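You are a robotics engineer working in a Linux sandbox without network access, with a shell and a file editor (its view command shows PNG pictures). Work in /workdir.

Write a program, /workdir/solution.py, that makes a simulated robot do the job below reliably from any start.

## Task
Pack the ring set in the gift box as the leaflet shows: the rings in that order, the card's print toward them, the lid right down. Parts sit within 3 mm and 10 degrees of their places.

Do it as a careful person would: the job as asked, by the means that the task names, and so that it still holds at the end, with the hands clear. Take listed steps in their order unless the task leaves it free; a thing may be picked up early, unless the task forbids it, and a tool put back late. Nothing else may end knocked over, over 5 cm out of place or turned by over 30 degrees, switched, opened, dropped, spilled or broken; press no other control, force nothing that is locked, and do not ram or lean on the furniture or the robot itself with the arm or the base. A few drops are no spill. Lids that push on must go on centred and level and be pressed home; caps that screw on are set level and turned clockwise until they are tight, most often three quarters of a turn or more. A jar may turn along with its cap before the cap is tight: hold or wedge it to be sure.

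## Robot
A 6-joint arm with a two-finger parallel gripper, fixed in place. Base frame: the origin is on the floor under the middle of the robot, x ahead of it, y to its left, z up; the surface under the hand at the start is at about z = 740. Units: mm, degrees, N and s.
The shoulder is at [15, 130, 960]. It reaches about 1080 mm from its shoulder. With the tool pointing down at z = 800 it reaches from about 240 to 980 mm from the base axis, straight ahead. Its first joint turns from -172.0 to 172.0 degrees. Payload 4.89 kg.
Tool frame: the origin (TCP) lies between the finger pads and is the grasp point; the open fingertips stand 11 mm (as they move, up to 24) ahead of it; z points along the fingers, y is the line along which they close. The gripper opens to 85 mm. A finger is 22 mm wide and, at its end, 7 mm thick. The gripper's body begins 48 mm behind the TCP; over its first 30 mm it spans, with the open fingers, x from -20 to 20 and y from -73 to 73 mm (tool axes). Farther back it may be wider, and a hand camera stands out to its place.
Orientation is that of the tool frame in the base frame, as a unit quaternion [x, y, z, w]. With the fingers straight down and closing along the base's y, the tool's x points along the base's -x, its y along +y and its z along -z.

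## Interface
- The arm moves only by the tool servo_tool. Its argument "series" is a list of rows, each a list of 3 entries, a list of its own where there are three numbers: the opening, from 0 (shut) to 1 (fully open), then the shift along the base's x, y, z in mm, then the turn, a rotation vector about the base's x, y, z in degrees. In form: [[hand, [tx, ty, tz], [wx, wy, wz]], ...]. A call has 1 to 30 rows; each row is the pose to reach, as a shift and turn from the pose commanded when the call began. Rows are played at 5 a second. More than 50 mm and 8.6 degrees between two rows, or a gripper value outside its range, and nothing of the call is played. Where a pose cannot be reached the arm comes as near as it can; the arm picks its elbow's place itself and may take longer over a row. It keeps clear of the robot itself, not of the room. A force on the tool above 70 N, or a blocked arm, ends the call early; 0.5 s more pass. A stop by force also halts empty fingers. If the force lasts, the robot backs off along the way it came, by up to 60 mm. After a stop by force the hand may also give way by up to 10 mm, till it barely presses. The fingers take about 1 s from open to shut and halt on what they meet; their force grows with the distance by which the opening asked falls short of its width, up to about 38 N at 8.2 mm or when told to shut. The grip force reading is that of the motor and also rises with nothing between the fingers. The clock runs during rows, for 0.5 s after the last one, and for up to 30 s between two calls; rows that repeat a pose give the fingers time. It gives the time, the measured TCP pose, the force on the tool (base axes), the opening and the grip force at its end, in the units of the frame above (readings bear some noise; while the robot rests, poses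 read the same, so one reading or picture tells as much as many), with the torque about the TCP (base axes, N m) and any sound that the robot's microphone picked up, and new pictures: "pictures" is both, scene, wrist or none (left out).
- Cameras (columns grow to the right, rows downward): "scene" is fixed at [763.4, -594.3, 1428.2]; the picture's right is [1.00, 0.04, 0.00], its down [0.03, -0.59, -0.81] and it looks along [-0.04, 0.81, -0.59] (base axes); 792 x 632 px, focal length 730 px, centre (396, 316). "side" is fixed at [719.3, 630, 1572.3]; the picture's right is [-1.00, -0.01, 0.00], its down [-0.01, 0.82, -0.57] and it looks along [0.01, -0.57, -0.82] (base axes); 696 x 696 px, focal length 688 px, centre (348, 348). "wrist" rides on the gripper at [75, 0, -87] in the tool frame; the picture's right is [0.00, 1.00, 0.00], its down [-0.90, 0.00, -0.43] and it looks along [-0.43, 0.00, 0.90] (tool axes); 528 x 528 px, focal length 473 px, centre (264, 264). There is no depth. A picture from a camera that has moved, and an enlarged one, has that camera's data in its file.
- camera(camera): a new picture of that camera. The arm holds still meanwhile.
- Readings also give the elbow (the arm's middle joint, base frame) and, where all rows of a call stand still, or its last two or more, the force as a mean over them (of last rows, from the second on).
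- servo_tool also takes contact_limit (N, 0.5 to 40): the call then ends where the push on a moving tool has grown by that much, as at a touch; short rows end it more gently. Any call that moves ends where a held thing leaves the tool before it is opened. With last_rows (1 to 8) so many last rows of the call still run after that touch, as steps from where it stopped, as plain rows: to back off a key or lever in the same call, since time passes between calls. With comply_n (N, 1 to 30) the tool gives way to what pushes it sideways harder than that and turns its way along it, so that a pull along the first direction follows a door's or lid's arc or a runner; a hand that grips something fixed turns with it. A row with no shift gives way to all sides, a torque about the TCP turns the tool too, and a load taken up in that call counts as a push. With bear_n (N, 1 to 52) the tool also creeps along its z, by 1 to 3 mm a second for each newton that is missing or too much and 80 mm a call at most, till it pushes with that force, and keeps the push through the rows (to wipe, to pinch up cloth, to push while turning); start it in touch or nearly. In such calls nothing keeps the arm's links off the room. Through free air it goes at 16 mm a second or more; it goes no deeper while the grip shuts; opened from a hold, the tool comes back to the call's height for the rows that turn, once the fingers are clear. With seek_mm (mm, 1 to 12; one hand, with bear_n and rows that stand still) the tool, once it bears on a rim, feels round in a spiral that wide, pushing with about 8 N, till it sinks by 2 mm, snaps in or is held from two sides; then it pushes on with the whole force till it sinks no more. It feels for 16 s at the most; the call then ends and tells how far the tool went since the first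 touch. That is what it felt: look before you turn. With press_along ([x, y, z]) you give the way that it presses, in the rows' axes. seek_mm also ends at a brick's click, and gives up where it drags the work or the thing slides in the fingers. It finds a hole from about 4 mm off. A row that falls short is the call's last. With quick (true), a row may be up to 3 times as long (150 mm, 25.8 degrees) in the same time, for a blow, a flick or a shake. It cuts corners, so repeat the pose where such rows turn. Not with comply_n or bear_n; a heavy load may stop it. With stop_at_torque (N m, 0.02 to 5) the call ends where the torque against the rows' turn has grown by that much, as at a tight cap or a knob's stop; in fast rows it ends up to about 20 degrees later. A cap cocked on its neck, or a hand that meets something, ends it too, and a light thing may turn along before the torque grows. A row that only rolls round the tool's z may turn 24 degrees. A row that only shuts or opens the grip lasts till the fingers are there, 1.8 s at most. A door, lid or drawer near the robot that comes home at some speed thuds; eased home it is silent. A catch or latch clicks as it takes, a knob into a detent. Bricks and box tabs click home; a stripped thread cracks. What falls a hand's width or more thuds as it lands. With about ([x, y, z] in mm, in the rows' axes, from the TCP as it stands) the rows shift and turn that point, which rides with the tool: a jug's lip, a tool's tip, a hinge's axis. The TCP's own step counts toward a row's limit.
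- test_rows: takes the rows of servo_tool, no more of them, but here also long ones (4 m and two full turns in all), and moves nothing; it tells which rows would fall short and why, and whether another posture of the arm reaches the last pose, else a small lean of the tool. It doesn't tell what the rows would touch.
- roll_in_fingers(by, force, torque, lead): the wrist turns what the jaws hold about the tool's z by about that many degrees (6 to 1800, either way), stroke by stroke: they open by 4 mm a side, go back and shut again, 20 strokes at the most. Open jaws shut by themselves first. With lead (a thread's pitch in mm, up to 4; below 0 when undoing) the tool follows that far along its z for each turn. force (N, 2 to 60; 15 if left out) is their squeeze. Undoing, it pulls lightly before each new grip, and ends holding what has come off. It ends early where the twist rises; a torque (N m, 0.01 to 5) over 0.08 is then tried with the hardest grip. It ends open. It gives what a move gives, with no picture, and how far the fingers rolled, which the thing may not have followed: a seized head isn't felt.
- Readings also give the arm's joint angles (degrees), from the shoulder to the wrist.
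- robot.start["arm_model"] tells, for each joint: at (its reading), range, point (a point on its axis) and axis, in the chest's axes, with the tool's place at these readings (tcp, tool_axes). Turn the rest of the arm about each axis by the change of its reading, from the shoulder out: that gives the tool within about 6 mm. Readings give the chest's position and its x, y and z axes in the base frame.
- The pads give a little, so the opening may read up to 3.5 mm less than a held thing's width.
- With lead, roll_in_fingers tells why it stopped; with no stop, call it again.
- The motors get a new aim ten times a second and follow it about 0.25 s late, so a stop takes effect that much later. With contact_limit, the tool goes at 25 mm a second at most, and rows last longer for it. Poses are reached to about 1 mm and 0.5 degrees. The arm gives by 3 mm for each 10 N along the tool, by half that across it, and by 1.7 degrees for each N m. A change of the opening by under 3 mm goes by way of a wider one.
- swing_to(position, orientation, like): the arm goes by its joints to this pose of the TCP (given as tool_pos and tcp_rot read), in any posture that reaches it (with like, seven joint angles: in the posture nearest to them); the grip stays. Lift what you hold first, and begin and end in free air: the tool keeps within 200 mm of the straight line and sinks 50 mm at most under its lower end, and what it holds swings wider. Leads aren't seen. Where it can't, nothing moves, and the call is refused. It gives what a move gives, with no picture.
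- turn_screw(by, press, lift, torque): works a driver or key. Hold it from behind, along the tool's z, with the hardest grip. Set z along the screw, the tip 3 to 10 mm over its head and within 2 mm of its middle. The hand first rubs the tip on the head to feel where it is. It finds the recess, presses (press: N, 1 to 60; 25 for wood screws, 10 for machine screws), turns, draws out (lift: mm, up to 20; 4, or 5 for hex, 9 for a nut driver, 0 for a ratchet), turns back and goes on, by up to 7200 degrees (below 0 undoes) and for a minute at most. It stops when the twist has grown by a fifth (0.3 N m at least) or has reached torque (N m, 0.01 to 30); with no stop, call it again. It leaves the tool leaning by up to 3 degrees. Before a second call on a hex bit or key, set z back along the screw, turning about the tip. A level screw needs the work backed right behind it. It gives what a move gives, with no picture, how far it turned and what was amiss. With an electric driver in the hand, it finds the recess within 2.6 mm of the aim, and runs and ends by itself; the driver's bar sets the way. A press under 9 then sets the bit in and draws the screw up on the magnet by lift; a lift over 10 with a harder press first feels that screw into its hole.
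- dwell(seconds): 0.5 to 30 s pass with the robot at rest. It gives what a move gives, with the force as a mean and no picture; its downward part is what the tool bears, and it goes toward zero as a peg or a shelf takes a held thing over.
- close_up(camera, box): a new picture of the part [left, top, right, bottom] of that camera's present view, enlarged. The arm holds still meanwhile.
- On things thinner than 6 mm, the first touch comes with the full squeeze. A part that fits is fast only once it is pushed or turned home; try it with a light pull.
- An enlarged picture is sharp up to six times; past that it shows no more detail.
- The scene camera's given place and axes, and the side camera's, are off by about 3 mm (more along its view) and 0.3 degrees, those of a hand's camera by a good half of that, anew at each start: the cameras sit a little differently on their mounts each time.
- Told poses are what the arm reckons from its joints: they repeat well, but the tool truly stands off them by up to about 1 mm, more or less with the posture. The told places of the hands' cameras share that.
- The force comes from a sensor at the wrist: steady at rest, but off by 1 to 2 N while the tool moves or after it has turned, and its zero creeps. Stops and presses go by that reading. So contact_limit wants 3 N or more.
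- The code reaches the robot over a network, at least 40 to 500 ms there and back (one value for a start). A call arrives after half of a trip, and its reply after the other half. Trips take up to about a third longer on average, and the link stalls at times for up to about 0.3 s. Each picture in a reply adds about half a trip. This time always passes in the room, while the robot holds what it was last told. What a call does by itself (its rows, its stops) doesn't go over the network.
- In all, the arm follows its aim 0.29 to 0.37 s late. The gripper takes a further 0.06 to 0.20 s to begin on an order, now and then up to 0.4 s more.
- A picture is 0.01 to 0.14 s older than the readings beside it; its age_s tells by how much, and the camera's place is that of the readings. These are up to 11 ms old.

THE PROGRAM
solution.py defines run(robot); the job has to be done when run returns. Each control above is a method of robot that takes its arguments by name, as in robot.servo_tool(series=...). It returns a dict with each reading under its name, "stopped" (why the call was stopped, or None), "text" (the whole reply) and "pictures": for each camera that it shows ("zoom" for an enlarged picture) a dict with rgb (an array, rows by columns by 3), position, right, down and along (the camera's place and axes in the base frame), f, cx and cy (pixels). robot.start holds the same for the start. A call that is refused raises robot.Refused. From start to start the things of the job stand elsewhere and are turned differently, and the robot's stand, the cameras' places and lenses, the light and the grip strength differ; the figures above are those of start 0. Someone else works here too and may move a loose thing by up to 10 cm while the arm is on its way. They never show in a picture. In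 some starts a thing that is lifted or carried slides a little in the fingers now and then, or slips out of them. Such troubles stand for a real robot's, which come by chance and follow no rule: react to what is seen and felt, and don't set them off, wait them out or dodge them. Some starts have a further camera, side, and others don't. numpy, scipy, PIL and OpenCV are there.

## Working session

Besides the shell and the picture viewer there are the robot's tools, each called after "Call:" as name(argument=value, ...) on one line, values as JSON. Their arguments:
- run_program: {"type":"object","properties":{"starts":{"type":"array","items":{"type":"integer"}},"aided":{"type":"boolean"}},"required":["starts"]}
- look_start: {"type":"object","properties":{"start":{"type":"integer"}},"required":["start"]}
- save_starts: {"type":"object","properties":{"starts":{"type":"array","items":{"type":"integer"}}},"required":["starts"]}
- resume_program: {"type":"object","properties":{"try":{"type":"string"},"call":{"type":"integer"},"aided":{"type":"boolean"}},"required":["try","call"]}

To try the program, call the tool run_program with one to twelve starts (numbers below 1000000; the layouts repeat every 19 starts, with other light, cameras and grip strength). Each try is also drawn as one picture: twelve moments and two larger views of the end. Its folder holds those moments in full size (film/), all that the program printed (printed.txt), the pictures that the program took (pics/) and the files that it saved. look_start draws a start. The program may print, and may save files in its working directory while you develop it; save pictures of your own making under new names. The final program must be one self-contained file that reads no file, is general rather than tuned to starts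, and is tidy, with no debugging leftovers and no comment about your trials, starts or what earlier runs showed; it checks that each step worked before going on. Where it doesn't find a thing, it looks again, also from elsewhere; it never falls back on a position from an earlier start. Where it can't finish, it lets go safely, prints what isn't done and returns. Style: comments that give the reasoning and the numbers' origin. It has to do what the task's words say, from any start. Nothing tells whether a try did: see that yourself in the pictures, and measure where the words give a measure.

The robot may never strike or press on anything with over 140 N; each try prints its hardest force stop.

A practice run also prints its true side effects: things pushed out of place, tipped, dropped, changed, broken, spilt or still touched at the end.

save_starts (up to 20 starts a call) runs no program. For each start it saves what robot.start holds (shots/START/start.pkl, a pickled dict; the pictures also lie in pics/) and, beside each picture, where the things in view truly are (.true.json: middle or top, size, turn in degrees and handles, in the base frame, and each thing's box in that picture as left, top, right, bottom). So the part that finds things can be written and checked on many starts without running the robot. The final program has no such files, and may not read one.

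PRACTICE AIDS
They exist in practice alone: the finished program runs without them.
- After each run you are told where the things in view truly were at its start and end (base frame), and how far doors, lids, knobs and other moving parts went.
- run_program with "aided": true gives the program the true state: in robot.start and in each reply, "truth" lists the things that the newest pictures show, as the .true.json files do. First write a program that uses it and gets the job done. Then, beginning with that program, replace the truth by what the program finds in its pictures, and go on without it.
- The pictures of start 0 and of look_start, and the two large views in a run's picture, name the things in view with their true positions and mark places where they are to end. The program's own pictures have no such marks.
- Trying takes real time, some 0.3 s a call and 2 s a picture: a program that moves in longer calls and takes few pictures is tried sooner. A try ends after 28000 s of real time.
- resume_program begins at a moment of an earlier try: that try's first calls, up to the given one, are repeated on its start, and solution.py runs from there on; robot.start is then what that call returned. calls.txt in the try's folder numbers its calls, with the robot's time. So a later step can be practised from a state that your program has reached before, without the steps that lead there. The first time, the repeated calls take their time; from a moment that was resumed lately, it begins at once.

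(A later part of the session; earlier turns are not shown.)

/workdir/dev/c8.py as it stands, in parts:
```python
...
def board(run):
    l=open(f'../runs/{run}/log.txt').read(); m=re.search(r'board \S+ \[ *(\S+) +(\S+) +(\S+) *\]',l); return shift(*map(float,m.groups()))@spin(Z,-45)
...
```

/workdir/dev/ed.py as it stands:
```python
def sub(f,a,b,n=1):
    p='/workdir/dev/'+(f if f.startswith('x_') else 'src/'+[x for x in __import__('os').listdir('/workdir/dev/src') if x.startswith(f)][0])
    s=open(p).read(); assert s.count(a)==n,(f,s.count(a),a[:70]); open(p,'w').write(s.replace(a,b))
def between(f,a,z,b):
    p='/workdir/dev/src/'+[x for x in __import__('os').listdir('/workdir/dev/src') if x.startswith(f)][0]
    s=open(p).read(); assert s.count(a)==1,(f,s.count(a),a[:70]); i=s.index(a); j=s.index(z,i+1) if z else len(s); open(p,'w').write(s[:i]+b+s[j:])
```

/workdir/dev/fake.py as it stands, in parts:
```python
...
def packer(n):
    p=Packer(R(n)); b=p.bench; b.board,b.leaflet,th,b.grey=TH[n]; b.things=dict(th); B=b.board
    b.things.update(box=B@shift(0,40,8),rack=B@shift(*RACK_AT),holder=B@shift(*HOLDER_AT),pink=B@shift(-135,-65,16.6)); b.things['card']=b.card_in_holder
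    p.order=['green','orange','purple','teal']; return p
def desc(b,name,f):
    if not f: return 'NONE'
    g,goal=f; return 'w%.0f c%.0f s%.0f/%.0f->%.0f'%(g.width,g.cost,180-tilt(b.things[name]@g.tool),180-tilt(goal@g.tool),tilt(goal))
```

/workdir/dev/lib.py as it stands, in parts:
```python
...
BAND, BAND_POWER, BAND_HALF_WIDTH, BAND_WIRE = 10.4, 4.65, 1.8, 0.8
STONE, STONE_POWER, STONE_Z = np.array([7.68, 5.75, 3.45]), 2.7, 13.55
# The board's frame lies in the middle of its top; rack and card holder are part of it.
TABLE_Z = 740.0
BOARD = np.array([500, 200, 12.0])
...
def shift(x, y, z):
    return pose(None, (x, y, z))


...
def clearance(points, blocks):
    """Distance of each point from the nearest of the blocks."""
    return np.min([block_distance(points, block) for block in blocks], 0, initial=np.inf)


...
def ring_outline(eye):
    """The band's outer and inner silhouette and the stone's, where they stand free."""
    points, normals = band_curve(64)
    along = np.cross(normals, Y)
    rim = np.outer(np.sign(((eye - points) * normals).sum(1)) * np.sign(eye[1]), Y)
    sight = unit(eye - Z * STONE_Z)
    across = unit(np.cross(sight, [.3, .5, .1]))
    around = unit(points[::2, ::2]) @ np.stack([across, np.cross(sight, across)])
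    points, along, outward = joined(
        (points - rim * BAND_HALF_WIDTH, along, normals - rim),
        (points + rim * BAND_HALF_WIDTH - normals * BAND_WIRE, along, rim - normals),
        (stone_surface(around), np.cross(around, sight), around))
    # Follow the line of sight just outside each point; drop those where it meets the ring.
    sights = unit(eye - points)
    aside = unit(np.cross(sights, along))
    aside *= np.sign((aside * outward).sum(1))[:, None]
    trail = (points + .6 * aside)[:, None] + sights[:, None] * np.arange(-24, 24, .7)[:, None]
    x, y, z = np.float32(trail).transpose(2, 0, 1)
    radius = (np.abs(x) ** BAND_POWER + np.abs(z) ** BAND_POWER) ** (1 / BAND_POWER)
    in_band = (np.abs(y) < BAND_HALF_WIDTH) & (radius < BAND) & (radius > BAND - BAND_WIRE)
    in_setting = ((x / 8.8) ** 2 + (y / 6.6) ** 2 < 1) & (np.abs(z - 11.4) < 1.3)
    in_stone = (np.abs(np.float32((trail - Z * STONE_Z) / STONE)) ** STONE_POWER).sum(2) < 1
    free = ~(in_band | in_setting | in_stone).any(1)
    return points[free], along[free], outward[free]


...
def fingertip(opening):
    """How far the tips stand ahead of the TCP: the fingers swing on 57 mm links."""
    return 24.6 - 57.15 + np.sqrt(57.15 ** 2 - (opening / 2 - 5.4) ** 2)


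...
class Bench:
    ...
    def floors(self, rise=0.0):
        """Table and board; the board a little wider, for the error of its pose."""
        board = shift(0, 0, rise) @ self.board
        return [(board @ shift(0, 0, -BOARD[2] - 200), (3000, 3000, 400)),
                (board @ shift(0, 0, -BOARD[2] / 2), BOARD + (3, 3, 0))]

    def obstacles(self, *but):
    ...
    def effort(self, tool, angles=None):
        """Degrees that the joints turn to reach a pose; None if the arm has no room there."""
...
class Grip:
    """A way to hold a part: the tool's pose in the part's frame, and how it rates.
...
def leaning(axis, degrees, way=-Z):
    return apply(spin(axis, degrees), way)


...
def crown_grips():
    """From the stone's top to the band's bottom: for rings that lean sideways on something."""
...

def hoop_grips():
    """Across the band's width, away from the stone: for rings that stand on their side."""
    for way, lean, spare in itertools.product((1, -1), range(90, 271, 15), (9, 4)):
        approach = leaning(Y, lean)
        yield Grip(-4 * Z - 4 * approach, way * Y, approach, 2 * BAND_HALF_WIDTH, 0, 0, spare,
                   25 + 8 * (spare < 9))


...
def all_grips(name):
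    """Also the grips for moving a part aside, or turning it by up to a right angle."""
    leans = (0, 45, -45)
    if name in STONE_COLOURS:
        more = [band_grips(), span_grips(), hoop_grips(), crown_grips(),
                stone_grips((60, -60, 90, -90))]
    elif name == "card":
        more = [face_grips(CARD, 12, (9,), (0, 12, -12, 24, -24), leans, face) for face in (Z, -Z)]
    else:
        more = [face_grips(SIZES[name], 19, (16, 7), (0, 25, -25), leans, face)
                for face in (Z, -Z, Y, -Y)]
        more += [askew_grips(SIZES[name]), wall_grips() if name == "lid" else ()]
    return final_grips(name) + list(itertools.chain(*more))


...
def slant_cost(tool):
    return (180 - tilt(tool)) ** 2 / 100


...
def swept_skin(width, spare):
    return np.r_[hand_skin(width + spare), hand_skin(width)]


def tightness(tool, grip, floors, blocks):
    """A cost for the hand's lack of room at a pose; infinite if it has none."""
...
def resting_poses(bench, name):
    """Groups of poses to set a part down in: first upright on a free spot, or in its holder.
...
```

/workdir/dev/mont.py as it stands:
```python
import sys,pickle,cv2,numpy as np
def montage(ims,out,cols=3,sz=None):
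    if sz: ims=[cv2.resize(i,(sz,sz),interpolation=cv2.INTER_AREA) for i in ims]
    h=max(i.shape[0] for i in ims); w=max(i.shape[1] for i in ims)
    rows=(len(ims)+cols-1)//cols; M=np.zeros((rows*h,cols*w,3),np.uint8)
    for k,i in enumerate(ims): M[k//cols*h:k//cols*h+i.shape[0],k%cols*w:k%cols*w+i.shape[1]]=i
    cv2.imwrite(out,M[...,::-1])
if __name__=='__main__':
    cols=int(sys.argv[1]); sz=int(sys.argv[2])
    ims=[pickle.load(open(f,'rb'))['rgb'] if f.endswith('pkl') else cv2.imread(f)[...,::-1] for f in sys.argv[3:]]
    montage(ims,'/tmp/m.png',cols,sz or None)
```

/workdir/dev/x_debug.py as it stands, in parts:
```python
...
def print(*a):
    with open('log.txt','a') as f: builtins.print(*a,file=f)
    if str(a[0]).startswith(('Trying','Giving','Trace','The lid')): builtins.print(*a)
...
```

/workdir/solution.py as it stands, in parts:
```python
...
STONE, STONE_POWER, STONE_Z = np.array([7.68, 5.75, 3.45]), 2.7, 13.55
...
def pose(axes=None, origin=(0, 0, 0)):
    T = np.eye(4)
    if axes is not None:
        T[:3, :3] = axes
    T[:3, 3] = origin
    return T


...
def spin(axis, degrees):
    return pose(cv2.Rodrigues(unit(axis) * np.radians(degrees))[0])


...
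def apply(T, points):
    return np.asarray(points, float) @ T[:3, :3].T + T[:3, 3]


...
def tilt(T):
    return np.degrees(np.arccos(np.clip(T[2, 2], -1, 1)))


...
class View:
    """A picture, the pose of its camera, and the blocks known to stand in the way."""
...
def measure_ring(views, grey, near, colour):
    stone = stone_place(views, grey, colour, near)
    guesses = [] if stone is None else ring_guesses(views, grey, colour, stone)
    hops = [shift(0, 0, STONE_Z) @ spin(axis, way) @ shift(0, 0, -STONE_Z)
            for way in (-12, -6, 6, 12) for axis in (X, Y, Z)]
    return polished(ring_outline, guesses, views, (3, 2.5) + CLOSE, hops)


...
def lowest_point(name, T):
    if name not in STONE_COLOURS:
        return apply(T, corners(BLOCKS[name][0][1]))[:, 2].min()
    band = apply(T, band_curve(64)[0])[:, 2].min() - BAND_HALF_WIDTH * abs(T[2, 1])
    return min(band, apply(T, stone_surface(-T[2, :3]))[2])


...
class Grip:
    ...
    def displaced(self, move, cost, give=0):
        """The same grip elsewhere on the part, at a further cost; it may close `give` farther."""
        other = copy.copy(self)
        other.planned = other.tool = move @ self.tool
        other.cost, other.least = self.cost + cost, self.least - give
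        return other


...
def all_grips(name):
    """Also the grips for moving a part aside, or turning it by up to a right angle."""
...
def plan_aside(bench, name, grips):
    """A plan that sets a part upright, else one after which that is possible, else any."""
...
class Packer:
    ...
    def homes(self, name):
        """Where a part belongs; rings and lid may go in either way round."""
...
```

```bash
cd /workdir; sed -n 1760,2169p solution.py
```

```text
                face = spin(Y, 180) if card[2, 1] > 0 else pose()
                return way, end @ shift(0, 0, (CARD[1] - LID[2]) / 2) @ face @ spin(X, -90)
        return None

    def clear(self, card):
        """The same for a push with the lid's corner, to where the lid fits over the card."""
        lengths, slants = (15, 30, 50, 70, 95), (0, 20, -20)
        for slant, length, side in itertools.product(slants, lengths, (X, -X, Z, -Z)):
            push = unit(card[:3, :3] @ leaning(Y, slant, side) * [1, 1, 0])
            end = shift(*length * push) @ card
            if not (self.is_free(Arm.straight(card, end, 5), CARD, -1) and self.to_edge(end)):
                continue
            behind = card[:3, 3] - push * (np.abs(side) @ CARD / 2 + 4) / np.cos(np.radians(slant))
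            for yaw in heading(push) + np.r_[45:180:15, 0:45:15]:
                tips = apply(spin(Z, yaw), corners(LID))
                x, y, _ = behind - tips[np.argmax(tips @ push)]
                start = shift(x, y, self.board[2, 3] + LID[2] / 2) @ spin(Z, yaw)
                way = [start] + Arm.straight(start, shift(*(length + 4) * push) @ start, 3)
                on_card = block_distance(apply(card, corners(CARD)) + 5 * Z, (start, LID)).min() < 2
                if self.is_free(way, LID, 1.5) and not on_card:
                    return way, end
        return None

    def is_free(self, way, size, margin):
        skin = block_skin((pose(), size), 8)
        return all(clearance(apply(T, skin), self.blocks).min() > margin for T in way)


# --------------------------------------------------------------------------- the job
class Packer:
    """Picks the parts up and puts them in their places."""

    def __init__(self, robot):
        self.arm = Arm(robot)
        self.bench = Bench(self.arm)
        self.order = []               # the rings from left to right
        self.packed = []              # the parts seen to be in their places
        self.unseen = set()           # the things that were looked for in vain
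        self.held = self.grip = None  # the name of the part in the fingers, and its Grip
        self.source = None            # the pose from which it was taken

    def homes(self, name):
        """Where a part belongs; rings and lid may go in either way round."""
        things = self.bench.things
        if name == "pad":
            return [turned_like(things["box"], self.bench.board) @ PAD_IN_BOX]
        seat = level(things["pad"] @ shift(0, 0, PAD[2] / 2)) @ shift(0, 0, -DEPTHS[name])
        if name == "card":
            return [seat @ shift(0, CARD_SLOT_Y, CARD[2] / 2)]
        if name == "lid":
            home = seat @ shift(0, 0, LID[2] / 2)
        else:
            home = seat @ shift((self.order.index(name) - 1.5) * RING_PITCH, RING_SLOT_Y, BAND)
        return [home, home @ spin(Z, 180)]

    def is_home(self, name):
        """Within the task's 3 mm; pad and lid must lie quite flat.

        The card's slot lets it lean by 6 degrees at most, however much it may seem to.
        """
        things = self.bench.things
        limits = {"pad": (2, 2), "lid": (2.5, 3), "card": (2.8, 12)}.get(name, (2.5, 8))

        def near(*bounds):
            return any(within(things[name], home, *bounds) for home in self.homes(name))

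        if near(20, 14) and not near(*limits):  # the box may have been nudged along with it
            self.bench.follow_box([other for other in self.packed if other != name])
            self.bench.measure(name, things[name][:3, 3], things[name])
        return near(*limits)

    # ---- handling
    def holding(self):
        return self.grip.least < self.arm.width < self.grip.width + 3

    def check_hold(self):
        if not self.holding():
            raise Trouble(f"the {title(self.held)} is not in the fingers")

    def clear_of(self, name, tool):
        """The pose above that one at which the fingertips are 10 mm over the part."""
        top = highest_point(name, self.bench.things[name])
        return backed_off(tool, max(30, top + 35 - tool[2, 3]))

    def pick(self, name, grip):
        arm, bench = self.arm, self.bench
        part = bench.things[name]
        arm.set_opening(grip.width + grip.spare)
        bench.go(self.clear_of(name, part @ grip.tool))
        # A last look: the part may have been moved, and this posture has its own error.
        view = arm.view("wrist", part[:3, 3], SPANS[name])
        view.blocks += bench.obstacles(name, "lid")
        rating, part = refit(OUTLINES[name], part, view, (.3, .3, .15, .05, .05, .1))
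        if rating < (.55 if name in STONE_COLOURS else .3):  # of the card, one edge may show
            raise Trouble(f"the {title(name)} is no longer where it was")
        bench.misses.append(part @ grip.tool)  # until the grip is felt to hold
        for height, stride in ((6, 5), (0, 2)):
            if arm.move(backed_off(part @ grip.tool, height), stride, contact_limit=6):
                raise Trouble(f"the fingers met something on the way to the {title(name)}")
        if grip.pinch:
            arm.move(backed_off(arm.aim, -5), 1, contact_limit=4)
            arm.move(arm.measured)
            grip.planned = grip.tool = inv(part) @ arm.aim
        arm.set_opening(grip.width - 6)  # squeezes with about 25 N
        self.held, self.grip, self.source = name, grip, part
        del bench.things[name]
        self.check_hold()
        bench.misses.pop()
        arm.move(backed_off(arm.aim, 20), 4)
        self.check_hold()

    def sight_target(self, target, held):
        """Look at what the held part goes into or over, with every camera.

        Gives the shift from the target's noted pose to its pose as seen from here, and the
        fixed cameras' pictures, set right on it. So the arm's and cameras' errors drop out.
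        """
        arm, bench, name = self.arm, self.bench, self.held
        noted, outline = bench.things[target], OUTLINES[target]
        in_front = bench.obstacles(target, "lid") + placed(held, BLOCKS[name]) * (name != "lid")
        view = arm.view("wrist", noted[:3, 3], 130)
        view.blocks += in_front
        rating, seen = refit(outline, noted, view, (.3, .3, .05, .01, .01, .1))
        drift, views = seen @ inv(noted) if rating > .55 else pose(), []
        for camera in arm.fixed_cameras:
            view = arm.view(camera, noted[:3, 3] + 20 * Z, max(130, SPANS[name]))
            hand, view.blocks = view.blocks, view.blocks + in_front
            error, _ = fit_mount([view], [(view, OUTLINES[known], drift @ bench.things[known])
                                          for known in {"box", target}])
            if agreement(outline, drift @ noted, [view]) > .6:
                arm.mount_error[camera] = error
                view.blocks = hand + bench.obstacles("lid")
                views.append(view)
        if rating < .55 and not views:
            raise Misfit(f"the {target} is no longer where it was")
        return drift, views

    def sight_held(self, goal, target=None):
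        """Measure how the part sits in the fingers; gives the goal as now seen.

        The wrist camera sees a ring or the card only edge-on; over the box the fixed
        cameras add the view from the side.
        """
        arm, name, outline = self.arm, self.held, OUTLINES[self.held]
        views = [arm.view("wrist", (arm.aim @ inv(self.grip.tool))[:3, 3], SPANS[name])]
        guess = arm.aim @ inv(self.grip.tool)
        if target:
            drift, more = self.sight_target(target, guess)
            goal, views = drift @ goal, views + more
        # A domed stone can tip between the pads; any part can slide and swing along them.
        pads = arm.aim @ shift(0, 0, fingertip(self.grip.width) - 4.5)
        tips = [spin(X, a) for a in (range(-12, 13, 3) if name in STONE_COLOURS else [0])]
        slides = [shift(x, 0, z) @ spin(Y, swing)
                  for x in (-4, 0, 4) for z in (-4, 0, 4) for swing in (-25, -12, 0, 12, 25)]
        tip, twist = (4, 1.5) if name in STONE_COLOURS else (.1, .1)
        tight, loose = (.7, .2, .7, tip, 3, twist), (2, .2, 2, tip, 8, 2 * twist)
        rating, part = best_fit(outline, [guess], views, CLOSE, tight, pads)
        around = arm.aim @ inv(self.grip.planned)
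        for moves, reaches, freedom in ((tips, CLOSE, tight), (slides, NARROWING[4:], loose),
                                        (tips, CLOSE, tight)):
            guesses = [pads @ move @ inv(pads) @ around for move in moves]
            _, other = best_fit(outline, guesses, views, reaches, freedom, pads)
            other = best_fit(outline, [other], views, CLOSE, tight, pads)
            if other[0] > rating + .04:
                rating, part = other
            if rating > SURE[name] - .1:
                break
            around = part if moves is slides else around
        if rating < SURE[name] / 2:
            raise Trouble(f"the {title(name)} does not show in the fingers")
        self.grip.tool = inv(part) @ arm.aim
        return goal

    def carry(self, goal, above):
        tool = shift(0, 0, above) @ goal @ self.grip.tool
        hanging = max(T[2, 3] - lowest_point(self.held, T @ inv(self.grip.tool))
                      for T in (self.arm.aim, tool))
        self.bench.go(tool, hanging)
        self.check_hold()

    def lower(self, goal, depth):
        """Bring the part down by feel, into an opening that deep. Tells whether it went in."""
        arm, tool = self.arm, goal @ self.grip.tool
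        if arm.move(shift(0, 0, depth + 4) @ tool, 3, contact_limit=4):
            return False
        arm.settle(shift(0, 0, depth + 2.5) @ tool, goal[:3, 1])
        # The arm gives by 1.2 mm before the touch is felt, hence the aim below the seat.
        arm.move(shift(0, 0, -2.5) @ tool, 1, contact_limit=4)
        # Only the card, held by its flat faces, can be rubbed about without tipping.
        if self.held == "card" and depth and abs((arm.measured - tool)[2, 3] - depth) < 4:
            arm.seek()
        if 1.5 < (arm.measured - tool)[2, 3] < depth - 4:  # it has entered but rubs
            arm.move(shift(0, 0, -3) @ tool, 1, contact_limit=10)
        short = (arm.measured - tool)[2, 3]
        arm.move(arm.measured)  # take the load off, or the hand springs down as it opens
        return short < depth / 3

    def let_go(self):
        arm, name = self.arm, self.held
        self.bench.things[name] = arm.aim @ inv(self.grip.tool)
        self.bench.ways[name], self.held = (self.source[:3, 3], arm.aim[:3, 3]), None
        arm.set_opening(self.grip.width + self.grip.spare)
        arm.move(self.clear_of(name, arm.aim), 6)

    def insert(self, goal, depth, target):
        """Put the held part into an opening; if it lands on the rim, try a little to each side."""
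        # The lid has to pass over the card and the rings first.
        above = depth + (CARD[2] - CARD_SLOT_DEPTH + 6 if self.held == "lid" else 10)
        self.carry(goal, above)
        for x, y in ((0, 0), (0, 0), (0, .6), (0, -.6), (.8, 0), (-.8, 0), (0, 1.2), (0, -1.2)):
            seen = self.sight_held(goal, target)
            if gap(shift(0, 0, above) @ seen @ self.grip.tool, self.arm.aim)[1] > 3:
                self.arm.move(shift(0, 0, above) @ seen @ self.grip.tool, 3)  # it had swung
                seen = self.sight_held(goal, target)
            if self.lower(seen @ shift(x, y, 0), depth):
                self.let_go()
                return
            self.arm.move(shift(0, 0, above) @ seen @ self.grip.tool, 3)
            self.check_hold()
        raise Misfit(f"the {title(self.held)} does not go in")

    def set_down(self, goal, into_holder=True):
        if into_holder and self.held == "card" and abs(goal[2, 1]) < .5:
            self.insert(goal, HOLDER_SLOT_DEPTH, "holder")
            return
        self.carry(goal, 15)
        with contextlib.suppress(Trouble):  # if it does not show, it is set down by feel alone
            self.sight_held(goal)
        self.check_hold()
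        self.lower(goal, 0)
        self.let_go()

    def touch_lid(self, tool, force):
        """Go down on the lid with shut fingers. Gives their tips' height, or None with no touch."""
        arm, above = self.arm, self.clear_of("lid", tool)
        arm.set_opening(0)
        self.bench.go(above)
        met = arm.move(tool, 1.5, contact_limit=force)
        height = apply(arm.measured, Z * fingertip(0))[2]
        arm.move(above, 6)
        return height if met else None

    def press_lid_home(self):
        """Press on the lid's middle. Tells whether its top is then felt to be right down."""
        things, home = self.bench.things, self.homes("lid")[0]
        tool = min((home @ grip.tool for grip in face_grips(LID, 8, (0,), (0,), (0,))),
                   key=lambda T: gap(T, self.arm.aim)[1])
        height = self.touch_lid(tool, 15)
        if height is None:
            raise Trouble("the lid is not felt on the box")
        proud = height - highest_point("lid", home)
        things["lid"] = shift(0, 0, proud) @ things["lid"]
        return abs(proud) < 2

    def empty_hand(self, put_back=False):
        """After a mishap: get clear, and set what is still in the fingers aside or back."""
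        arm, bench, name = self.arm, self.bench, self.held
        arm.play([arm.aim] * 4)  # fingers that have lost a part take a while to shut
        if name and not self.holding():
            bench.ways[name], self.held = (self.source[:3, 3], arm.aim[:3, 3]), None
            arm.set_opening(arm.width + self.grip.spare)
        arm.move(backed_off(arm.aim, 30), 6)
        if self.held:
            bench.things[name] = arm.aim @ inv(self.grip.tool)
            found = not put_back and plan_aside(bench, name, [self.grip])
            del bench.things[name]
            self.set_down(found[1] if found else self.source, into_holder=bool(found))

    def move_aside(self, name):
        found = plan_aside(self.bench, name, all_grips(name))
        if found:
            self.pick(name, found[0])
            self.set_down(found[1])
        return bool(found)

    def slide_card(self):
        """Fingertips ride over a flat card, but the lid's rim moves it. Tells whether it can."""
        arm, bench = self.arm, self.bench
        card, slides = bench.things["card"], Slides(bench)
        on_mat = abs(card[2, 1]) > .98 and abs(card[2, 3] - bench.board[2, 3]) < 4
        slide = on_mat and (slides.to_edge(card) or slides.clear(card))
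        if not slide:
            return False
        bench.locate("lid")
        for way in (slide[0], [T @ spin(Z, 180) for T in slide[0]]):
            # Held by its top 8 mm, so that the fingers pass over the pad.
            grips = [grip for grip in face_grips(LID, 8, (16, 7), (0,), (0, 15, -15, 30, -30))
                     if all(bench.effort(T @ grip.tool) is not None for T in way[::2])]
            found = plan(bench, "lid", grips, way[:1])
            if found:
                break
        else:
            return self.move_aside("lid")
        self.pick("lid", found[0])
        self.carry(way[0], 15)
        self.sight_held(way[0])
        self.lower(way[0], 0)
        # Half a millimetre below the touch, the rim bears on the mat with 1 to 2 N.
        hold = shift(0, 0, (arm.aim - way[0] @ self.grip.tool)[2, 3] - .5) @ self.grip.tool
        bench.things["card"], bench.ways["card"] = slide[1], (card[:3, 3], slide[1][:3, 3])
        tools = [T @ hold for leg in zip(way, way[1:]) for T in arm.straight(*leg, 5)]
        if arm.play(tools, contact_limit=10):
            raise Trouble("the lid met something on the mat")
        self.empty_hand()
        return True

    def advance(self, name):
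        """Put a part in its place, or else do what makes that possible."""
        things, homes = self.bench.things, self.homes(name)

        def packing(bench):
            return plan(bench, name, final_grips(name), homes)

        def moving(bench):
            return plan_aside(bench, name, all_grips(name))

        found = packing(self.bench)
        if found and name == "lid" and not self.touch_lid(things[name] @ found[0].tool, 4):
            things[name] = things[name] @ spin(X, 180)  # being clear, it looks the same upside down
        elif found:
            self.pick(name, found[0])
            self.insert(found[1], DEPTHS[name], "box" if name == "pad" else "pad")
        elif not (self.make_room(name, homes[0], packing) or self.move_aside(name)
                  or name == "card" and self.slide_card()
                  or self.make_room(name, things[name], moving)):
            raise Trouble(f"the fingers can get no hold of the {title(name)}")

    def make_room(self, name, place, planner):
        """Move a loose part away from a place, if such parts are what foils the planner."""
        things = self.bench.things
        distances = {other: gap(place, things[other])[0] for other in self.steps
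                     if other in things and other not in (name, *self.packed)}
        loose = sorted((other for other in distances if distances[other] < 130), key=distances.get)
        cleared = self.bench.supposing({key: T for key, T in things.items() if key not in loose})
        return bool(loose and planner(cleared)) and any(map(self.move_aside, loose))

    def take_stock(self):
        """Look over the table, and measure each thing that is not where it was last seen."""
        bench = self.bench
        bench.survey()
        names = [name for name in ("pad", "box", *STONE_COLOURS, "card", "lid")
                 if not (bench.still_there(name) if name in bench.things else name in self.unseen)]
        for name in names:
            try:
                self.find(name)
            except Stuck:  # it is looked for again when it is needed
                self.unseen.add(name)
        for name in {"box", "pad"} - set(bench.things):
            raise Stuck(f"the {name} is not to be seen")

    def hint(self, name):
        """Where a part is if it has dropped into its place, or has been moved with the box."""
        things = self.bench.things
        if name == "box":
            return things["pad"] @ inv(PAD_IN_BOX) if self.packed and "pad" in things else None
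        known = ("box" if name == "pad" else "pad") in things
        return self.homes(name)[0] if known and name in self.bench.ways else None

    def find(self, name):
        if not (name in ("box", "pad") and self.packed and self.bench.follow_box(self.packed)):
            self.bench.locate(name, self.hint(name))

    def pack(self, name):
        """Work on a part until it is seen to be in its place."""
        bench, stale, misfit = self.bench, name not in self.packed, False
        for _ in range(14):
            try:
                if self.held:
                    self.empty_hand()
                if misfit:  # a survey does not show a shift of a few mm
                    bench.follow_box(self.packed)
                if stale:
                    self.take_stock()
                stale = misfit = False
                self.find(name)
                if self.is_home(name) and (name != "lid" or self.press_lid_home()):
                    return
                self.advance(name)
            except Trouble as trouble:
                print(f"Trying again: {trouble}.")
                stale, misfit = True, misfit or isinstance(trouble, Misfit)
            bench.overview = []
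        raise Stuck(f"the {title(name)} could not be put in its place")

    @property
    def steps(self):
        return ["pad", *(self.order or ["rings"]), "card", "lid"]

    def run(self):
        self.order = self.bench.get_bearings()
        print("The leaflet's order:", ", ".join(self.order))
        for name in self.steps:
            if name == "lid":  # what it will cover has to be right first
                for earlier in self.packed:
                    self.pack(earlier)
            self.pack(name)
            self.packed.append(name)
            print(f"The {title(name)} is in its place.")


def run(robot):
    packer = Packer(robot)
    try:
        packer.run()
    except (Stuck, Trouble, robot.Refused) as trouble:
        missing = [title(name) for name in packer.steps if name not in packer.packed]
        print(f"Giving up: {trouble}. Not packed: {', '.join(missing)}.")
        for put_back in (False, True):
            with contextlib.suppress(Trouble, robot.Refused):
                packer.empty_hand(put_back)
```

```bash
cd /workdir/dev; python3 mont.py 2 600 ../runs/049_start158/pics/595_zoom.png ../runs/049_start158/pics/597_zoom.png; ls; cat x_debug.py | head -80
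```

```text
b1.py
b2.py
b3.py
base0.py
build.py
c1.py
c10.py
c11.py
c12.py
c13.py
c14.py
c15.py
c16.py
c17.py
c18.py
c19.py
c2.py
c20.py
c21.py
c22.py
c23.py
c24.py
c3.py
c4.py
c5.py
c6.py
c8.py
c9.py
cal.pkl
ds.py
e1.py
e2.py
e3.py
e4.py
e_tmp.py
ed.py
fake.py
h1.py
l1.py
l2.py
lib.py
lib_old.py
m_fing.py
m_pad.py
m_rest.py
m_ring.py
meas.py
mont.py
p1.py
p2.py
p3.py
p4.py
p5.py
p6.py
p7.py
pic.py
r1.py
r2.py
r3.py
r4.py
r5.py
r6.py
sh2.sh
show.sh
slips.py
src
src_v1
src_v2
src_v3
src_v4
src_v5
src_v6
st.py
t1.py
t2.py
t3.py
t_cal.py
t_col.py
t_find.py
things.pkl
x_collect.py
x_debug.py
x_drop.py
x_fine.py
x_nudge.py
x_push.py
x_resume.py
x_seek.py
x_sweep.py
import pickle, time, traceback
np.set_printoptions(precision=2,suppress=True,linewidth=200)
_S={'truth':{},'n':0,'calls':0,'last':None}
CAP=800
import builtins
def print(*a):
    with open('log.txt','a') as f: builtins.print(*a,file=f)
    if str(a[0]).startswith(('Trying','Giving','Trace','The lid')): builtins.print(*a)
def _tr(name,T):
    key={'box':'blue gift box','pad':'ring pad','card':'care card','lid':'clear lid'}.get(name,name+' stone ring'); t=_S['truth'].get(key)
    if T is None: return 'none'
    c=apply(T,Z*3.2*(name in STONE_COLOURS)); s='at %s yaw %.1f tilt %.1f'%(c.round(1),heading(T[:3,0]),tilt(T))
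    return s+(' TRUE %s %s %s'%(t['centre'],t['yaw'],t['tilt']) if t else '')
def DEBUG(kind,name,*a):
    r=_S['last']; pre='[%d %.0fs] %s %s'%(_S['calls'],r['time'],kind,name)
    if kind in('measure','tumbled','expect','last','held','target'):
        rating,T,views=a[:3]; _S['n']+=1
        print(pre,'#%d'%_S['n'],'%.2f/%d'%(rating,len(views)),_tr(name,T),*(['d',step_between(pose(),inv(a[3])@T)] if len(a)>3 else []))
        ims=[]
        for v in views:
            im=v.rgb.copy()
            if T is not None:
                P,_,off,cl=find_edges(v,OUTLINES[name],T,.5)
                for p,c in zip(v.project(P),cl): cv2.circle(im,tuple(np.int32(np.round(p*16))),16,(255,0,0) if c>.5 else (0,0,255),-1,cv2.LINE_AA,4)
            ims.append(cv2.resize(im,(im.shape[1]*528//im.shape[0],528)))
        cv2.imwrite('d%03d_%s_%s.jpg'%(_S['n'],kind,name),np.hstack(ims)[...,::-1])
        pickle.dump((kind,name,rating,T,[{k:x for k,x in v.__dict__.items() if k!='lab'} for v in views],a[3:]),open('d%03d.pkl'%_S['n'],'wb'))
    elif kind=='plan':
        cost,p=a[0]
        print(pre,'%.0f'%cost,*([] if p is None else ['w',p[0].width,'spare',p[0].spare,'cost %.0f'%p[0].cost,'slants %.0f %.0f'%(180-tilt(a[1]@p[0].tool),180-tilt(p[1]@p[0].tool)),'goal',p[1][:3,3]]))
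    elif kind=='fixed': print(pre,'%.2f'%a[0],step_between(pose(),a[1]))
    else: print(pre,*a,'w',r['gripper_width'],r['finger_force'],'F',r['force'])
class _Proxy:
    def __init__(s,r): s.r=r; s.start=r.start; s.Refused=r.Refused; _S['last']=r.start
    def __getattr__(s,n):
        def f(**k):
            if _S['calls']>CAP: raise KeyError('cap')
            r=getattr(s.r,n)(**k); _S['calls']+=1
            for t in r.get('truth') or []: _S['truth'][t['name']]=t
            if 'tool_pos' in r: _S['last']=r
            known=('stopped','text','time','tool_pos','tcp_rot','force','wrist_torque','gripper_width','finger_force','joint angles','elbow',"joints allow a turn about the tool's z of",'chest position','chest axes','truth','pictures')
            extra={k:v for k,v in r.items() if k not in known and 'mean' not in k and not k.startswith('stopped')}
            if n=='servo_tool' and (extra or r['stopped']): print('   [%d]'%_S['calls'],'NOTE',(r['stopped'] or '')[:70],extra)
            return r
        return f
_run=run
def run(robot):
    if 'wrist' not in (robot.start.get('pictures') or {}) or 'scene' not in robot.start['pictures']:
        P={}
        for c in ('scene','wrist','side'):
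            with contextlib.suppress(robot.Refused): P.update(robot.camera(camera=c)['pictures'])
        robot.start['pictures']=P
    try: _run(_Proxy(robot))
    except Exception: print(traceback.format_exc()[-1500:])
```

View /tmp/m.png

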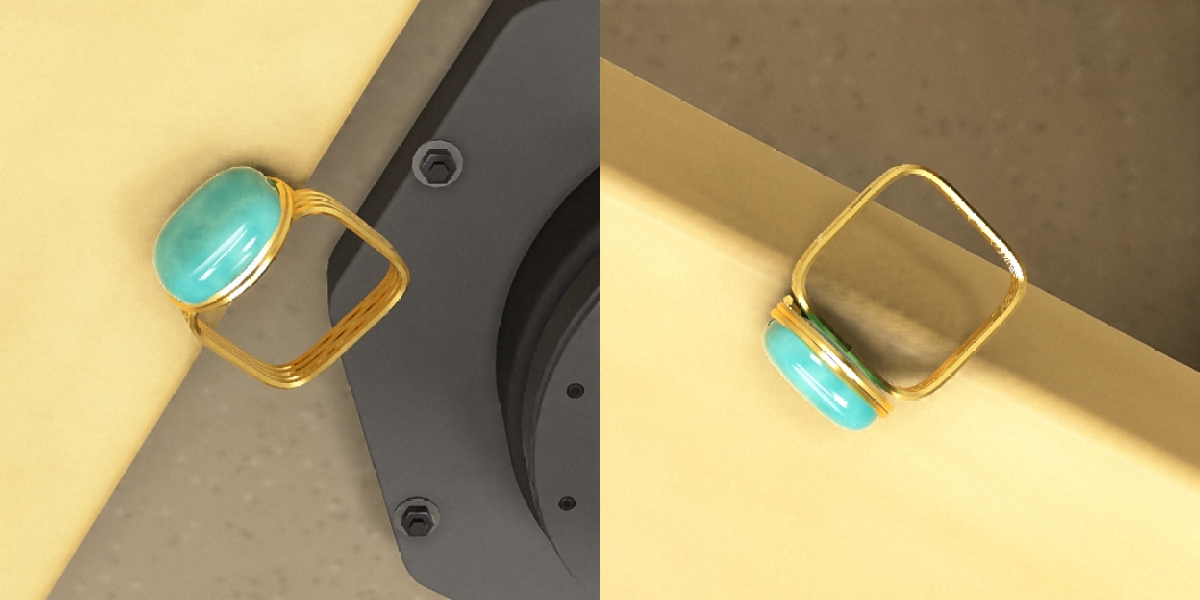

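```bash
cd /workdir/dev; cat build.py; cat ed.py; cat x_resume.py; cat x_drop.py; cat fake.py | head -60; sed -n 380,425p ../runs/049_start158/calls.txt
```

```text
import sys,glob,re
# usage: build.py [extra files...]  -> solution.py ; always also lib.py (sources only)
src=''.join(open(f).read() for f in sorted(glob.glob('/workdir/dev/src/*.py'))).rstrip()+'\n'
clean=re.sub(r'(?m)^ *DEBUG\(.*\n','',src)
open('/workdir/dev/lib.py','w').write(clean)
out=(src if 'x_debug.py' in sys.argv else clean)+''.join('\n\n'+open('/workdir/dev/'+f).read() for f in sys.argv[1:])
compile(out,'solution.py','exec')
open('/workdir/solution.py','w').write(out)
def sub(f,a,b,n=1):
    p='/workdir/dev/'+(f if f.startswith('x_') else 'src/'+[x for x in __import__('os').listdir('/workdir/dev/src') if x.startswith(f)][0])
    s=open(p).read(); assert s.count(a)==n,(f,s.count(a),a[:70]); open(p,'w').write(s.replace(a,b))
def between(f,a,z,b):
    p='/workdir/dev/src/'+[x for x in __import__('os').listdir('/workdir/dev/src') if x.startswith(f)][0]
    s=open(p).read(); assert s.count(a)==1,(f,s.count(a),a[:70]); i=s.index(a); j=s.index(z,i+1) if z else len(s); open(p,'w').write(s[:i]+b+s[j:])
def measure_box(views,grey,near):
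    t=_S['truth']['blue gift box']; return 1, shift(*t['centre'])@spin(Z,t['yaw'])
def box_candidates(view,grey,middle,span): return [measure_box(0,0,0)]
_gb=Bench.get_bearings
def _g(self):
    o=_gb(self); p=self.things['box'][:3,3]
    for n in ['pad','card','lid']+o: self.ways[n]=(p,p)
    return o
Bench.get_bearings=_g
import os
_rng=np.random.default_rng(int.from_bytes(os.urandom(4),'little'))
DROP={'pad':[.4],'green':[.5],'teal':[.5],'card':[.4],'lid':[.6]}
CAP=1100
_carry=Packer.carry
def _c(self,goal,above):
    p=0 if self.held=='lid' and 'card' not in self.packed else (DROP.get(self.held) or [0]).pop()
    if _rng.random()<p:
        real=self.arm.robot; name=self.held
        class Once:
            def servo_tool(s,series,**k):
                if len(series)<8: return real.servo_tool(series=series,**k)
                self.arm.robot=real
                n=int(_rng.integers(2,len(series)-(3 if name=='card' else 0)))
                print('Trace DROP',name,'row',n,'of',len(series))
                rows=[[r[0] if i<n else min(1,r[0]+.13),r[1],r[2]] for i,r in enumerate(series[:n+3])]
                r=dict(real.servo_tool(series=rows,**k)); r['stopped']='injected drop'; return r
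            def __getattr__(s,n): return getattr(real,n)
        self.arm.robot=Once()
    _carry(self,goal,above)
Packer.carry=_c
_pack=Packer.pack; _lost=set()
def _p(self,name):
    if name in _lost: return
    try: _pack(self,name)
    except Stuck as e:
        if name!='card': raise
        print('Trace card stuck',e); _lost.add(name)
Packer.pack=_p
_mr=Packer.advance; _n=[0]
def _m(self,name):
    try: _mr(self,name)
    except Trouble as e:
        _n[0]+='no hold' in str(e)
        if _n[0]==3: _n[0]=0; raise Stuck(str(e))
        raise
Packer.advance=_m
from ds import *
import json
KEY={'box':'blue gift box','pad':'ring pad','card':'care card','lid':'clear lid'}
class R:
    def __init__(s,n): s.start=pickle.load(open(f'../shots/{n}/start.pkl','rb'))
try: TH=pickle.load(open('things.pkl','rb'))
except Exception:
    TH={}
    for s in range(19,38):
        d=data(s); S=views(d,'survey',CAL[s]); B=d['board']; TR=d['pics'][-1]['truth']; th={}
        grey=np.median(S[1].flattened(S[1].rgb,B,(300,180),3).reshape(-1,3),0)
        for n in ('green','orange','purple','teal','pad','lid'):
            k=KEY.get(n,n+' stone ring'); V=views(d,KEY.get(n,n),CAL[s]); r,T=MEASURES[n](V,grey,np.array(TR[k]['centre'])); th[n]=by_its_slots(V,T) if n=='pad' else T
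            if n in KEY: print(s,n,round(r,2),(th[n][:3,3]-TR[k]['centre']),round(heading(th[n][:3,0])-TR[k]['yaw']),round(tilt(th[n])),TR[k]['tilt'])
        TH[s-19]=(B,find_leaflet(views(d,'leaflet',CAL[s])[0],grey,B),th,grey)
    pickle.dump(TH,open('things.pkl','wb'))
def packer(n):
    p=Packer(R(n)); b=p.bench; b.board,b.leaflet,th,b.grey=TH[n]; b.things=dict(th); B=b.board
    b.things.update(box=B@shift(0,40,8),rack=B@shift(*RACK_AT),holder=B@shift(*HOLDER_AT),pink=B@shift(-135,-65,16.6)); b.things['card']=b.card_in_holder
    p.order=['green','orange','purple','teal']; return p
def desc(b,name,f):
    if not f: return 'NONE'
    g,goal=f; return 'w%.0f c%.0f s%.0f/%.0f->%.0f'%(g.width,g.cost,180-tilt(b.things[name]@g.tool),180-tilt(goal@g.tool),tilt(goal))
380 761.7 s close_up
381 766.1 s servo_tool
382 766.3 s close_up
383 769.0 s servo_tool
384 769.2 s close_up
385 773.6 s servo_tool
386 773.7 s close_up
387 776.9 s servo_tool
388 777.1 s close_up
389 781.5 s servo_tool
390 781.7 s close_up
391 784.7 s servo_tool
392 788.3 s servo_tool
393 788.5 s close_up
394 790.6 s servo_tool
395 792.2 s servo_tool
396 794.3 s servo_tool
397 796.3 s servo_tool
398 798.8 s servo_tool
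399 800.5 s servo_tool
400 801.6 s servo_tool
401 803.7 s servo_tool
402 807.0 s servo_tool
403 808.8 s servo_tool
404 809.0 s camera
405 812.4 s servo_tool
406 812.5 s camera
407 816.0 s servo_tool
408 816.2 s camera
409 821.1 s servo_tool
410 821.2 s close_up
411 825.8 s servo_tool
412 826.0 s close_up
413 830.3 s servo_tool
414 830.4 s close_up
415 834.9 s servo_tool
416 835.1 s close_up
417 838.3 s servo_tool
418 838.5 s close_up
419 842.9 s servo_tool
420 843.1 s close_up
421 854.8 s servo_tool
422 855.0 s camera
423 858.4 s servo_tool
424 858.5 s camera
425 862.0 s servo_tool
```

```bash
cd /workdir/dev; cp ../solution.py solution_049.py
cat > q1.py <<'EOF'
from fake import *
import json, cv2
def load(n):
    d=json.load(open(f'../runs/049_start158/pics/{n}.json'))
    d=d.get('camera',d) if isinstance(d.get('camera'),dict) else d
    d['rgb']=cv2.imread(f'../runs/049_start158/pics/{n}.png')[...,::-1]
    return View(d,pose())
V=[load('595_zoom'),load('597_zoom')]
p=packer(158%19); b=p.bench
r,T=measure_ring(V,b.grey,np.array([458,146,746.]),'teal')
print(r,T[:3,3],tilt(T),'lowest',lowest_point('teal',T),'stone',apply(T,Z*STONE_Z),'board',b.board[:3,3])
for n in ('green','orange','purple'): del b.things[n]
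b.things['pad']=p.homes('pad')[0]; b.things['teal']=T
pickle.dump(T,open('/tmp/teal158.pkl','wb'))
print('as is:',desc(b,'teal',plan_aside(b,'teal',all_grips('teal'))))
fl=b.floors
b.floors=lambda rise=0.: fl(rise)[1:]
print('without the table plane:',desc(b,'teal',plan_aside(b,'teal',all_grips('teal'))))
EOF
python3 q1.py; cat ../runs/049_start158/pics/595_zoom.json | head -c 500
```

```text
0.8642361646735665 [451.55 145.17 739.3 ] 65.85691699169456 lowest 732.7595330677046 stone [462.68 150.58 744.84] board [802.97  81.96 752.  ]
as is: NONE
without the table plane: w21 c8 s36/30->0
{"position": [541.7, 121.3, 920.0], "right": [-0.2582, -0.966, 0.006], "down": [-0.8542, 0.2312, 0.4657], "along": [-0.4513, 0.1151, -0.8849], "f": 1652.8, "cx": 269.2, "cy": 269.2, "age_s": 0.048}
```

```bash
cd /workdir/dev; cat > e_tmp.py <<'EOF'
from ed import *
import os
f=[x[:2] for x in os.listdir('src') if 'def hoop_grips' in open('src/'+x).read()][0]
sub(f,'def hoop_grips():','''def setting_grips():
    """Across the ends of the stone's setting: for rings whose band hangs down over an edge.

    The tips' corners take it, so that the fingers stay off the band, which is wider.
    """
    for way, side, lean, spare in itertools.product((1, -1), (1, -1), range(0, 121, 10), (9, 4)):
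        yield Grip(Z * (STONE_Z - 1), way * X, leaning(X, side * lean), 2 * SETTING[0], 3.5,
                   7.5 * way * side, spare, 70 + 8 * (spare < 9))


def hoop_grips():''')
sub(f,'hoop_grips(), crown_grips(),\n','hoop_grips(), crown_grips(), setting_grips(),\n')
sub('10','2.7, 13.55\n','2.7, 13.55\nSETTING, SETTING_Z = (8.8, 6.6), 11.4  # the oval of wire round the stone\'s foot\n')
g=[x[:2] for x in os.listdir('src') if 'in_setting' in open('src/'+x).read()][0]
sub(g,'((x / 8.8) ** 2 + (y / 6.6) ** 2 < 1) & (np.abs(z - 11.4) < 1.3)','(np.hypot(x / SETTING[0], y / SETTING[1]) < 1) & (np.abs(z - SETTING_Z) < 1.3)')
EOF
python3 e_tmp.py; python3 build.py
cat > q2.py <<'EOF'
from fake import *
for g in list(setting_grips())[18::26]:
    print('pad middle in ring frame',apply(g.tool,(0,0,fingertip(g.width)-3.5)).round(1))
T=pickle.load(open('/tmp/teal158.pkl','rb'))
p=packer(158%19); b=p.bench
for n in ('green','orange','purple'): del b.things[n]
b.things['pad']=p.homes('pad')[0]
for dz in (-1,-.5,0,.5,1):
  b.things['teal']=shift(0,0,dz)@T
  print(dz,desc(b,'teal',plan_aside(b,'teal',all_grips('teal'))))
EOF
python3 q2.py
```

```text
pad middle in ring frame [ 0.  -0.   5.1]
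pad middle in ring frame [0.  0.  5.1]
pad middle in ring frame [ 0.  -0.   5.1]
pad middle in ring frame [0.  0.  5.1]
-1 NONE
-0.5 NONE
0 NONE
0.5 NONE
1 NONE
```

```bash
cd /workdir/dev; sed -i 's/7.5 \* way \* side, spare, 70/-7.5 * way * side, spare, 70/' src/*.py; python3 build.py; python3 q2.py; awk 'length>100' ../solution.py
```

```text
pad middle in ring frame [ 0.  0. 20.]
pad middle in ring frame [ 0. -0. 20.]
pad middle in ring frame [ 0.  0. 20.]
pad middle in ring frame [ 0. -0. 20.]
-1 NONE
-0.5 NONE
0 NONE
0.5 NONE
1 NONE
```

```bash
cd /workdir/dev; cat > q3.py <<'EOF'
from fake import *
T=pickle.load(open('/tmp/teal158.pkl','rb')); print(T)
p=packer(158%19); b=p.bench
for n in ('green','orange','purple'): del b.things[n]
b.things['pad']=p.homes('pad')[0]; b.things['teal']=T
G=resting_poses(b,'teal')
for g in list(setting_grips())[::2]:
    tool=T@g.tool
    c=clearance(apply(tool,swept_skin(g.width,g.spare)),b.floors()).min()
    if c>-5: print('lean %.0f slant %.0f clear %.1f'%(180-tilt(g.tool),180-tilt(tool),c),b.effort(tool),[min(tightness(x@g.tool,g,b.floors(),b.obstacles('teal'))+slant_cost(x@g.tool) for x in gs) for gs in G])
EOF
python3 q3.py
```

```text
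[[ -0.48  -0.3    0.82 451.55]
 [  0.87  -0.3    0.4  145.17]
 [  0.13   0.9    0.41 739.3 ]
 [  0.     0.     0.     1.  ]]
lean 0 slant 66 clear -3.9 57.09595623253089 [np.float64(0.0), np.float64(inf), np.float64(8.897600711049074)]
lean 60 slant 9 clear -3.0 42.68347528781055 [np.float64(35.99999999992799), np.float64(inf), np.float64(13.97852776833435)]
lean 70 slant 9 clear -1.4 56.62324824320865 [np.float64(inf), np.float64(inf), np.float64(21.63510455769758)]
lean 80 slant 16 clear -2.0 72.1544285985133 [np.float64(inf), np.float64(0.009999999999990905), np.float64(31.22692796552885)]
lean 90 slant 25 clear -2.4 90.23561633960574 [np.float64(inf), np.float64(0.8099999999983782), np.float64(42.74534437461554)]
lean 100 slant 35 clear -2.6 112.1338510430104 [np.float64(inf), np.float64(3.6099999999927745), np.float64(inf)]
lean 110 slant 45 clear -2.8 None [np.float64(inf), np.float64(8.409999999983185), np.float64(0.5492013652802256)]
lean 60 slant 9 clear -3.0 152.74473481684038 [np.float64(35.99999999992799), np.float64(inf), np.float64(13.97852776833435)]
lean 70 slant 9 clear -1.4 150.49629189558271 [np.float64(48.99999999990196), np.float64(inf), np.float64(21.63510455769758)]
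lean 80 slant 16 clear -2.0 148.37514808877 [np.float64(63.99999999987199), np.float64(0.009999999999990905), np.float64(31.22692796552885)]
lean 90 slant 25 clear -2.4 146.43996030554422 [np.float64(inf), np.float64(0.8099999999983782), np.float64(42.74534437461554)]
lean 100 slant 35 clear -2.6 144.78392599331238 [np.float64(inf), np.float64(3.6099999999927745), np.float64(56.17805061182035)]
lean 110 slant 45 clear -2.8 None [np.float64(inf), np.float64(8.409999999983185), np.float64(0.5492013652802256)]
lean 120 slant 55 clear -2.8 None [np.float64(inf), np.float64(15.209999999969561), np.float64(inf)]
```

```bash
cd /workdir/dev; cat > e_tmp.py <<'EOF'
from ed import *
import os
f=[x[:2] for x in os.listdir('src') if 'def hoop_grips' in open('src/'+x).read()][0]
between(f,'    for way, side, lean, spare in itertools.product((1, -1), (1, -1), range(0, 121','\n\ndef hoop_grips','''    for way, side, lean, roll in itertools.product((1, -1), (1, -1), range(0, 121, 10), (0, 8, -8)):
        grip = Grip(Z * (STONE_Z - 1), way * X, leaning(X, side * lean), 2 * SETTING[0], 2.3,
                    -7.5 * way * side, 8, 70, pinch=lean > 50)
        yield grip.displaced(spin(Z, roll), abs(roll))
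''')
EOF
python3 e_tmp.py; python3 build.py; python3 q2.py; python3 q3.py | awk '$6>-0.5' | cut -c1-60; awk 'length>100' ../solution.py
```

```text
pad middle in ring frame [ 0.   2.7 19.6]
pad middle in ring frame [-1.  -7.1 15. ]
pad middle in ring frame [-0.3  2.5 19.7]
pad middle in ring frame [ 0.   2.7 19.6]
pad middle in ring frame [-1.  -7.1 15. ]
pad middle in ring frame [-0.3  2.5 19.7]
-1 w18 c78 s4/70->0
-0.5 w18 c78 s14/8->81
0 w18 c78 s14/8->81
0.5 w18 c78 s14/8->81
1 w18 c78 s14/8->81
 [  0.13   0.9    0.41 739.3 ]
 [  0.     0.     0.     1.  ]]
lean 70 slant 9 clear -0.3 56.38404375494076 [np.float64(inf
lean 70 slant 4 clear 1.9 61.66348379324438 [np.float64(inf)
lean 90 slant 24 clear 0.9 98.74105673859583 [np.float64(inf
lean 110 slant 44 clear 0.3 None [np.float64(inf), np.float6
lean 70 slant 9 clear -0.3 150.4705580931523 [np.float64(48.
lean 70 slant 4 clear 1.9 157.891296754316 [np.float64(48.99
lean 90 slant 24 clear 0.9 153.23836255042346 [np.float64(in
lean 110 slant 44 clear 0.3 None [np.float64(inf), np.float6
```

```bash
cd /workdir/dev; python3 build.py x_debug.py x_resume.py
```

```text
(no output)
```

Call:
resume_program(try="049_start158", call=404, aided=true)

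```text
start 158: the program ran to its end; ended at 1470 s after 316 calls; force stops 0; side effects: none; picture: runs/050_start158/film.png
truly, at the start (base frame, mm): ring pad middle [741.0, 18.0, 763.0], turned 33.0 degrees; green stone ring middle [664.0, 193.0, 766.0], turned 0.0 degrees; orange stone ring middle [592.0, 230.0, 751.0], turned 26.0 degrees; purple stone ring middle [711.0, 134.0, 766.0], turned 53.0 degrees; teal stone ring middle [576.0, 134.0, 744.0], turned -49.0 degrees; care card middle [856.0, -63.0, 771.0], turned -45.0 degrees; clear lid middle [970.0, 78.0, 768.0], turned 54.0 degrees
truly, at the end (base frame, mm): ring pad middle [832.0, 110.0, 767.0], turned -45.0 degrees; green stone ring middle [800.0, 132.0, 781.0], turned -45.0 degrees; orange stone ring middle [817.0, 114.0, 781.0], turned 135.0 degrees; purple stone ring middle [835.0, 96.0, 781.0], turned -45.0 degrees; teal stone ring middle [853.0, 78.0, 781.0], turned -46.0 degrees; care card middle [843.0, 120.0, 783.0], turned -45.0 degrees; clear lid middle [832.0, 110.0, 786.0], turned 134.0 degrees; blue gift box middle [832.0, 110.0, 760.0], turned -45.0 degrees; ring packing board middle [803.0, 82.0, 754.0], turned -45.0 degrees; pink stone ring middle [662.0, 132.0, 772.0], turned -45.0 degrees; ring set leaflet middle [1045.0, 277.0, 873.0], turned -51.0 degrees
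The lid is in its place.
```

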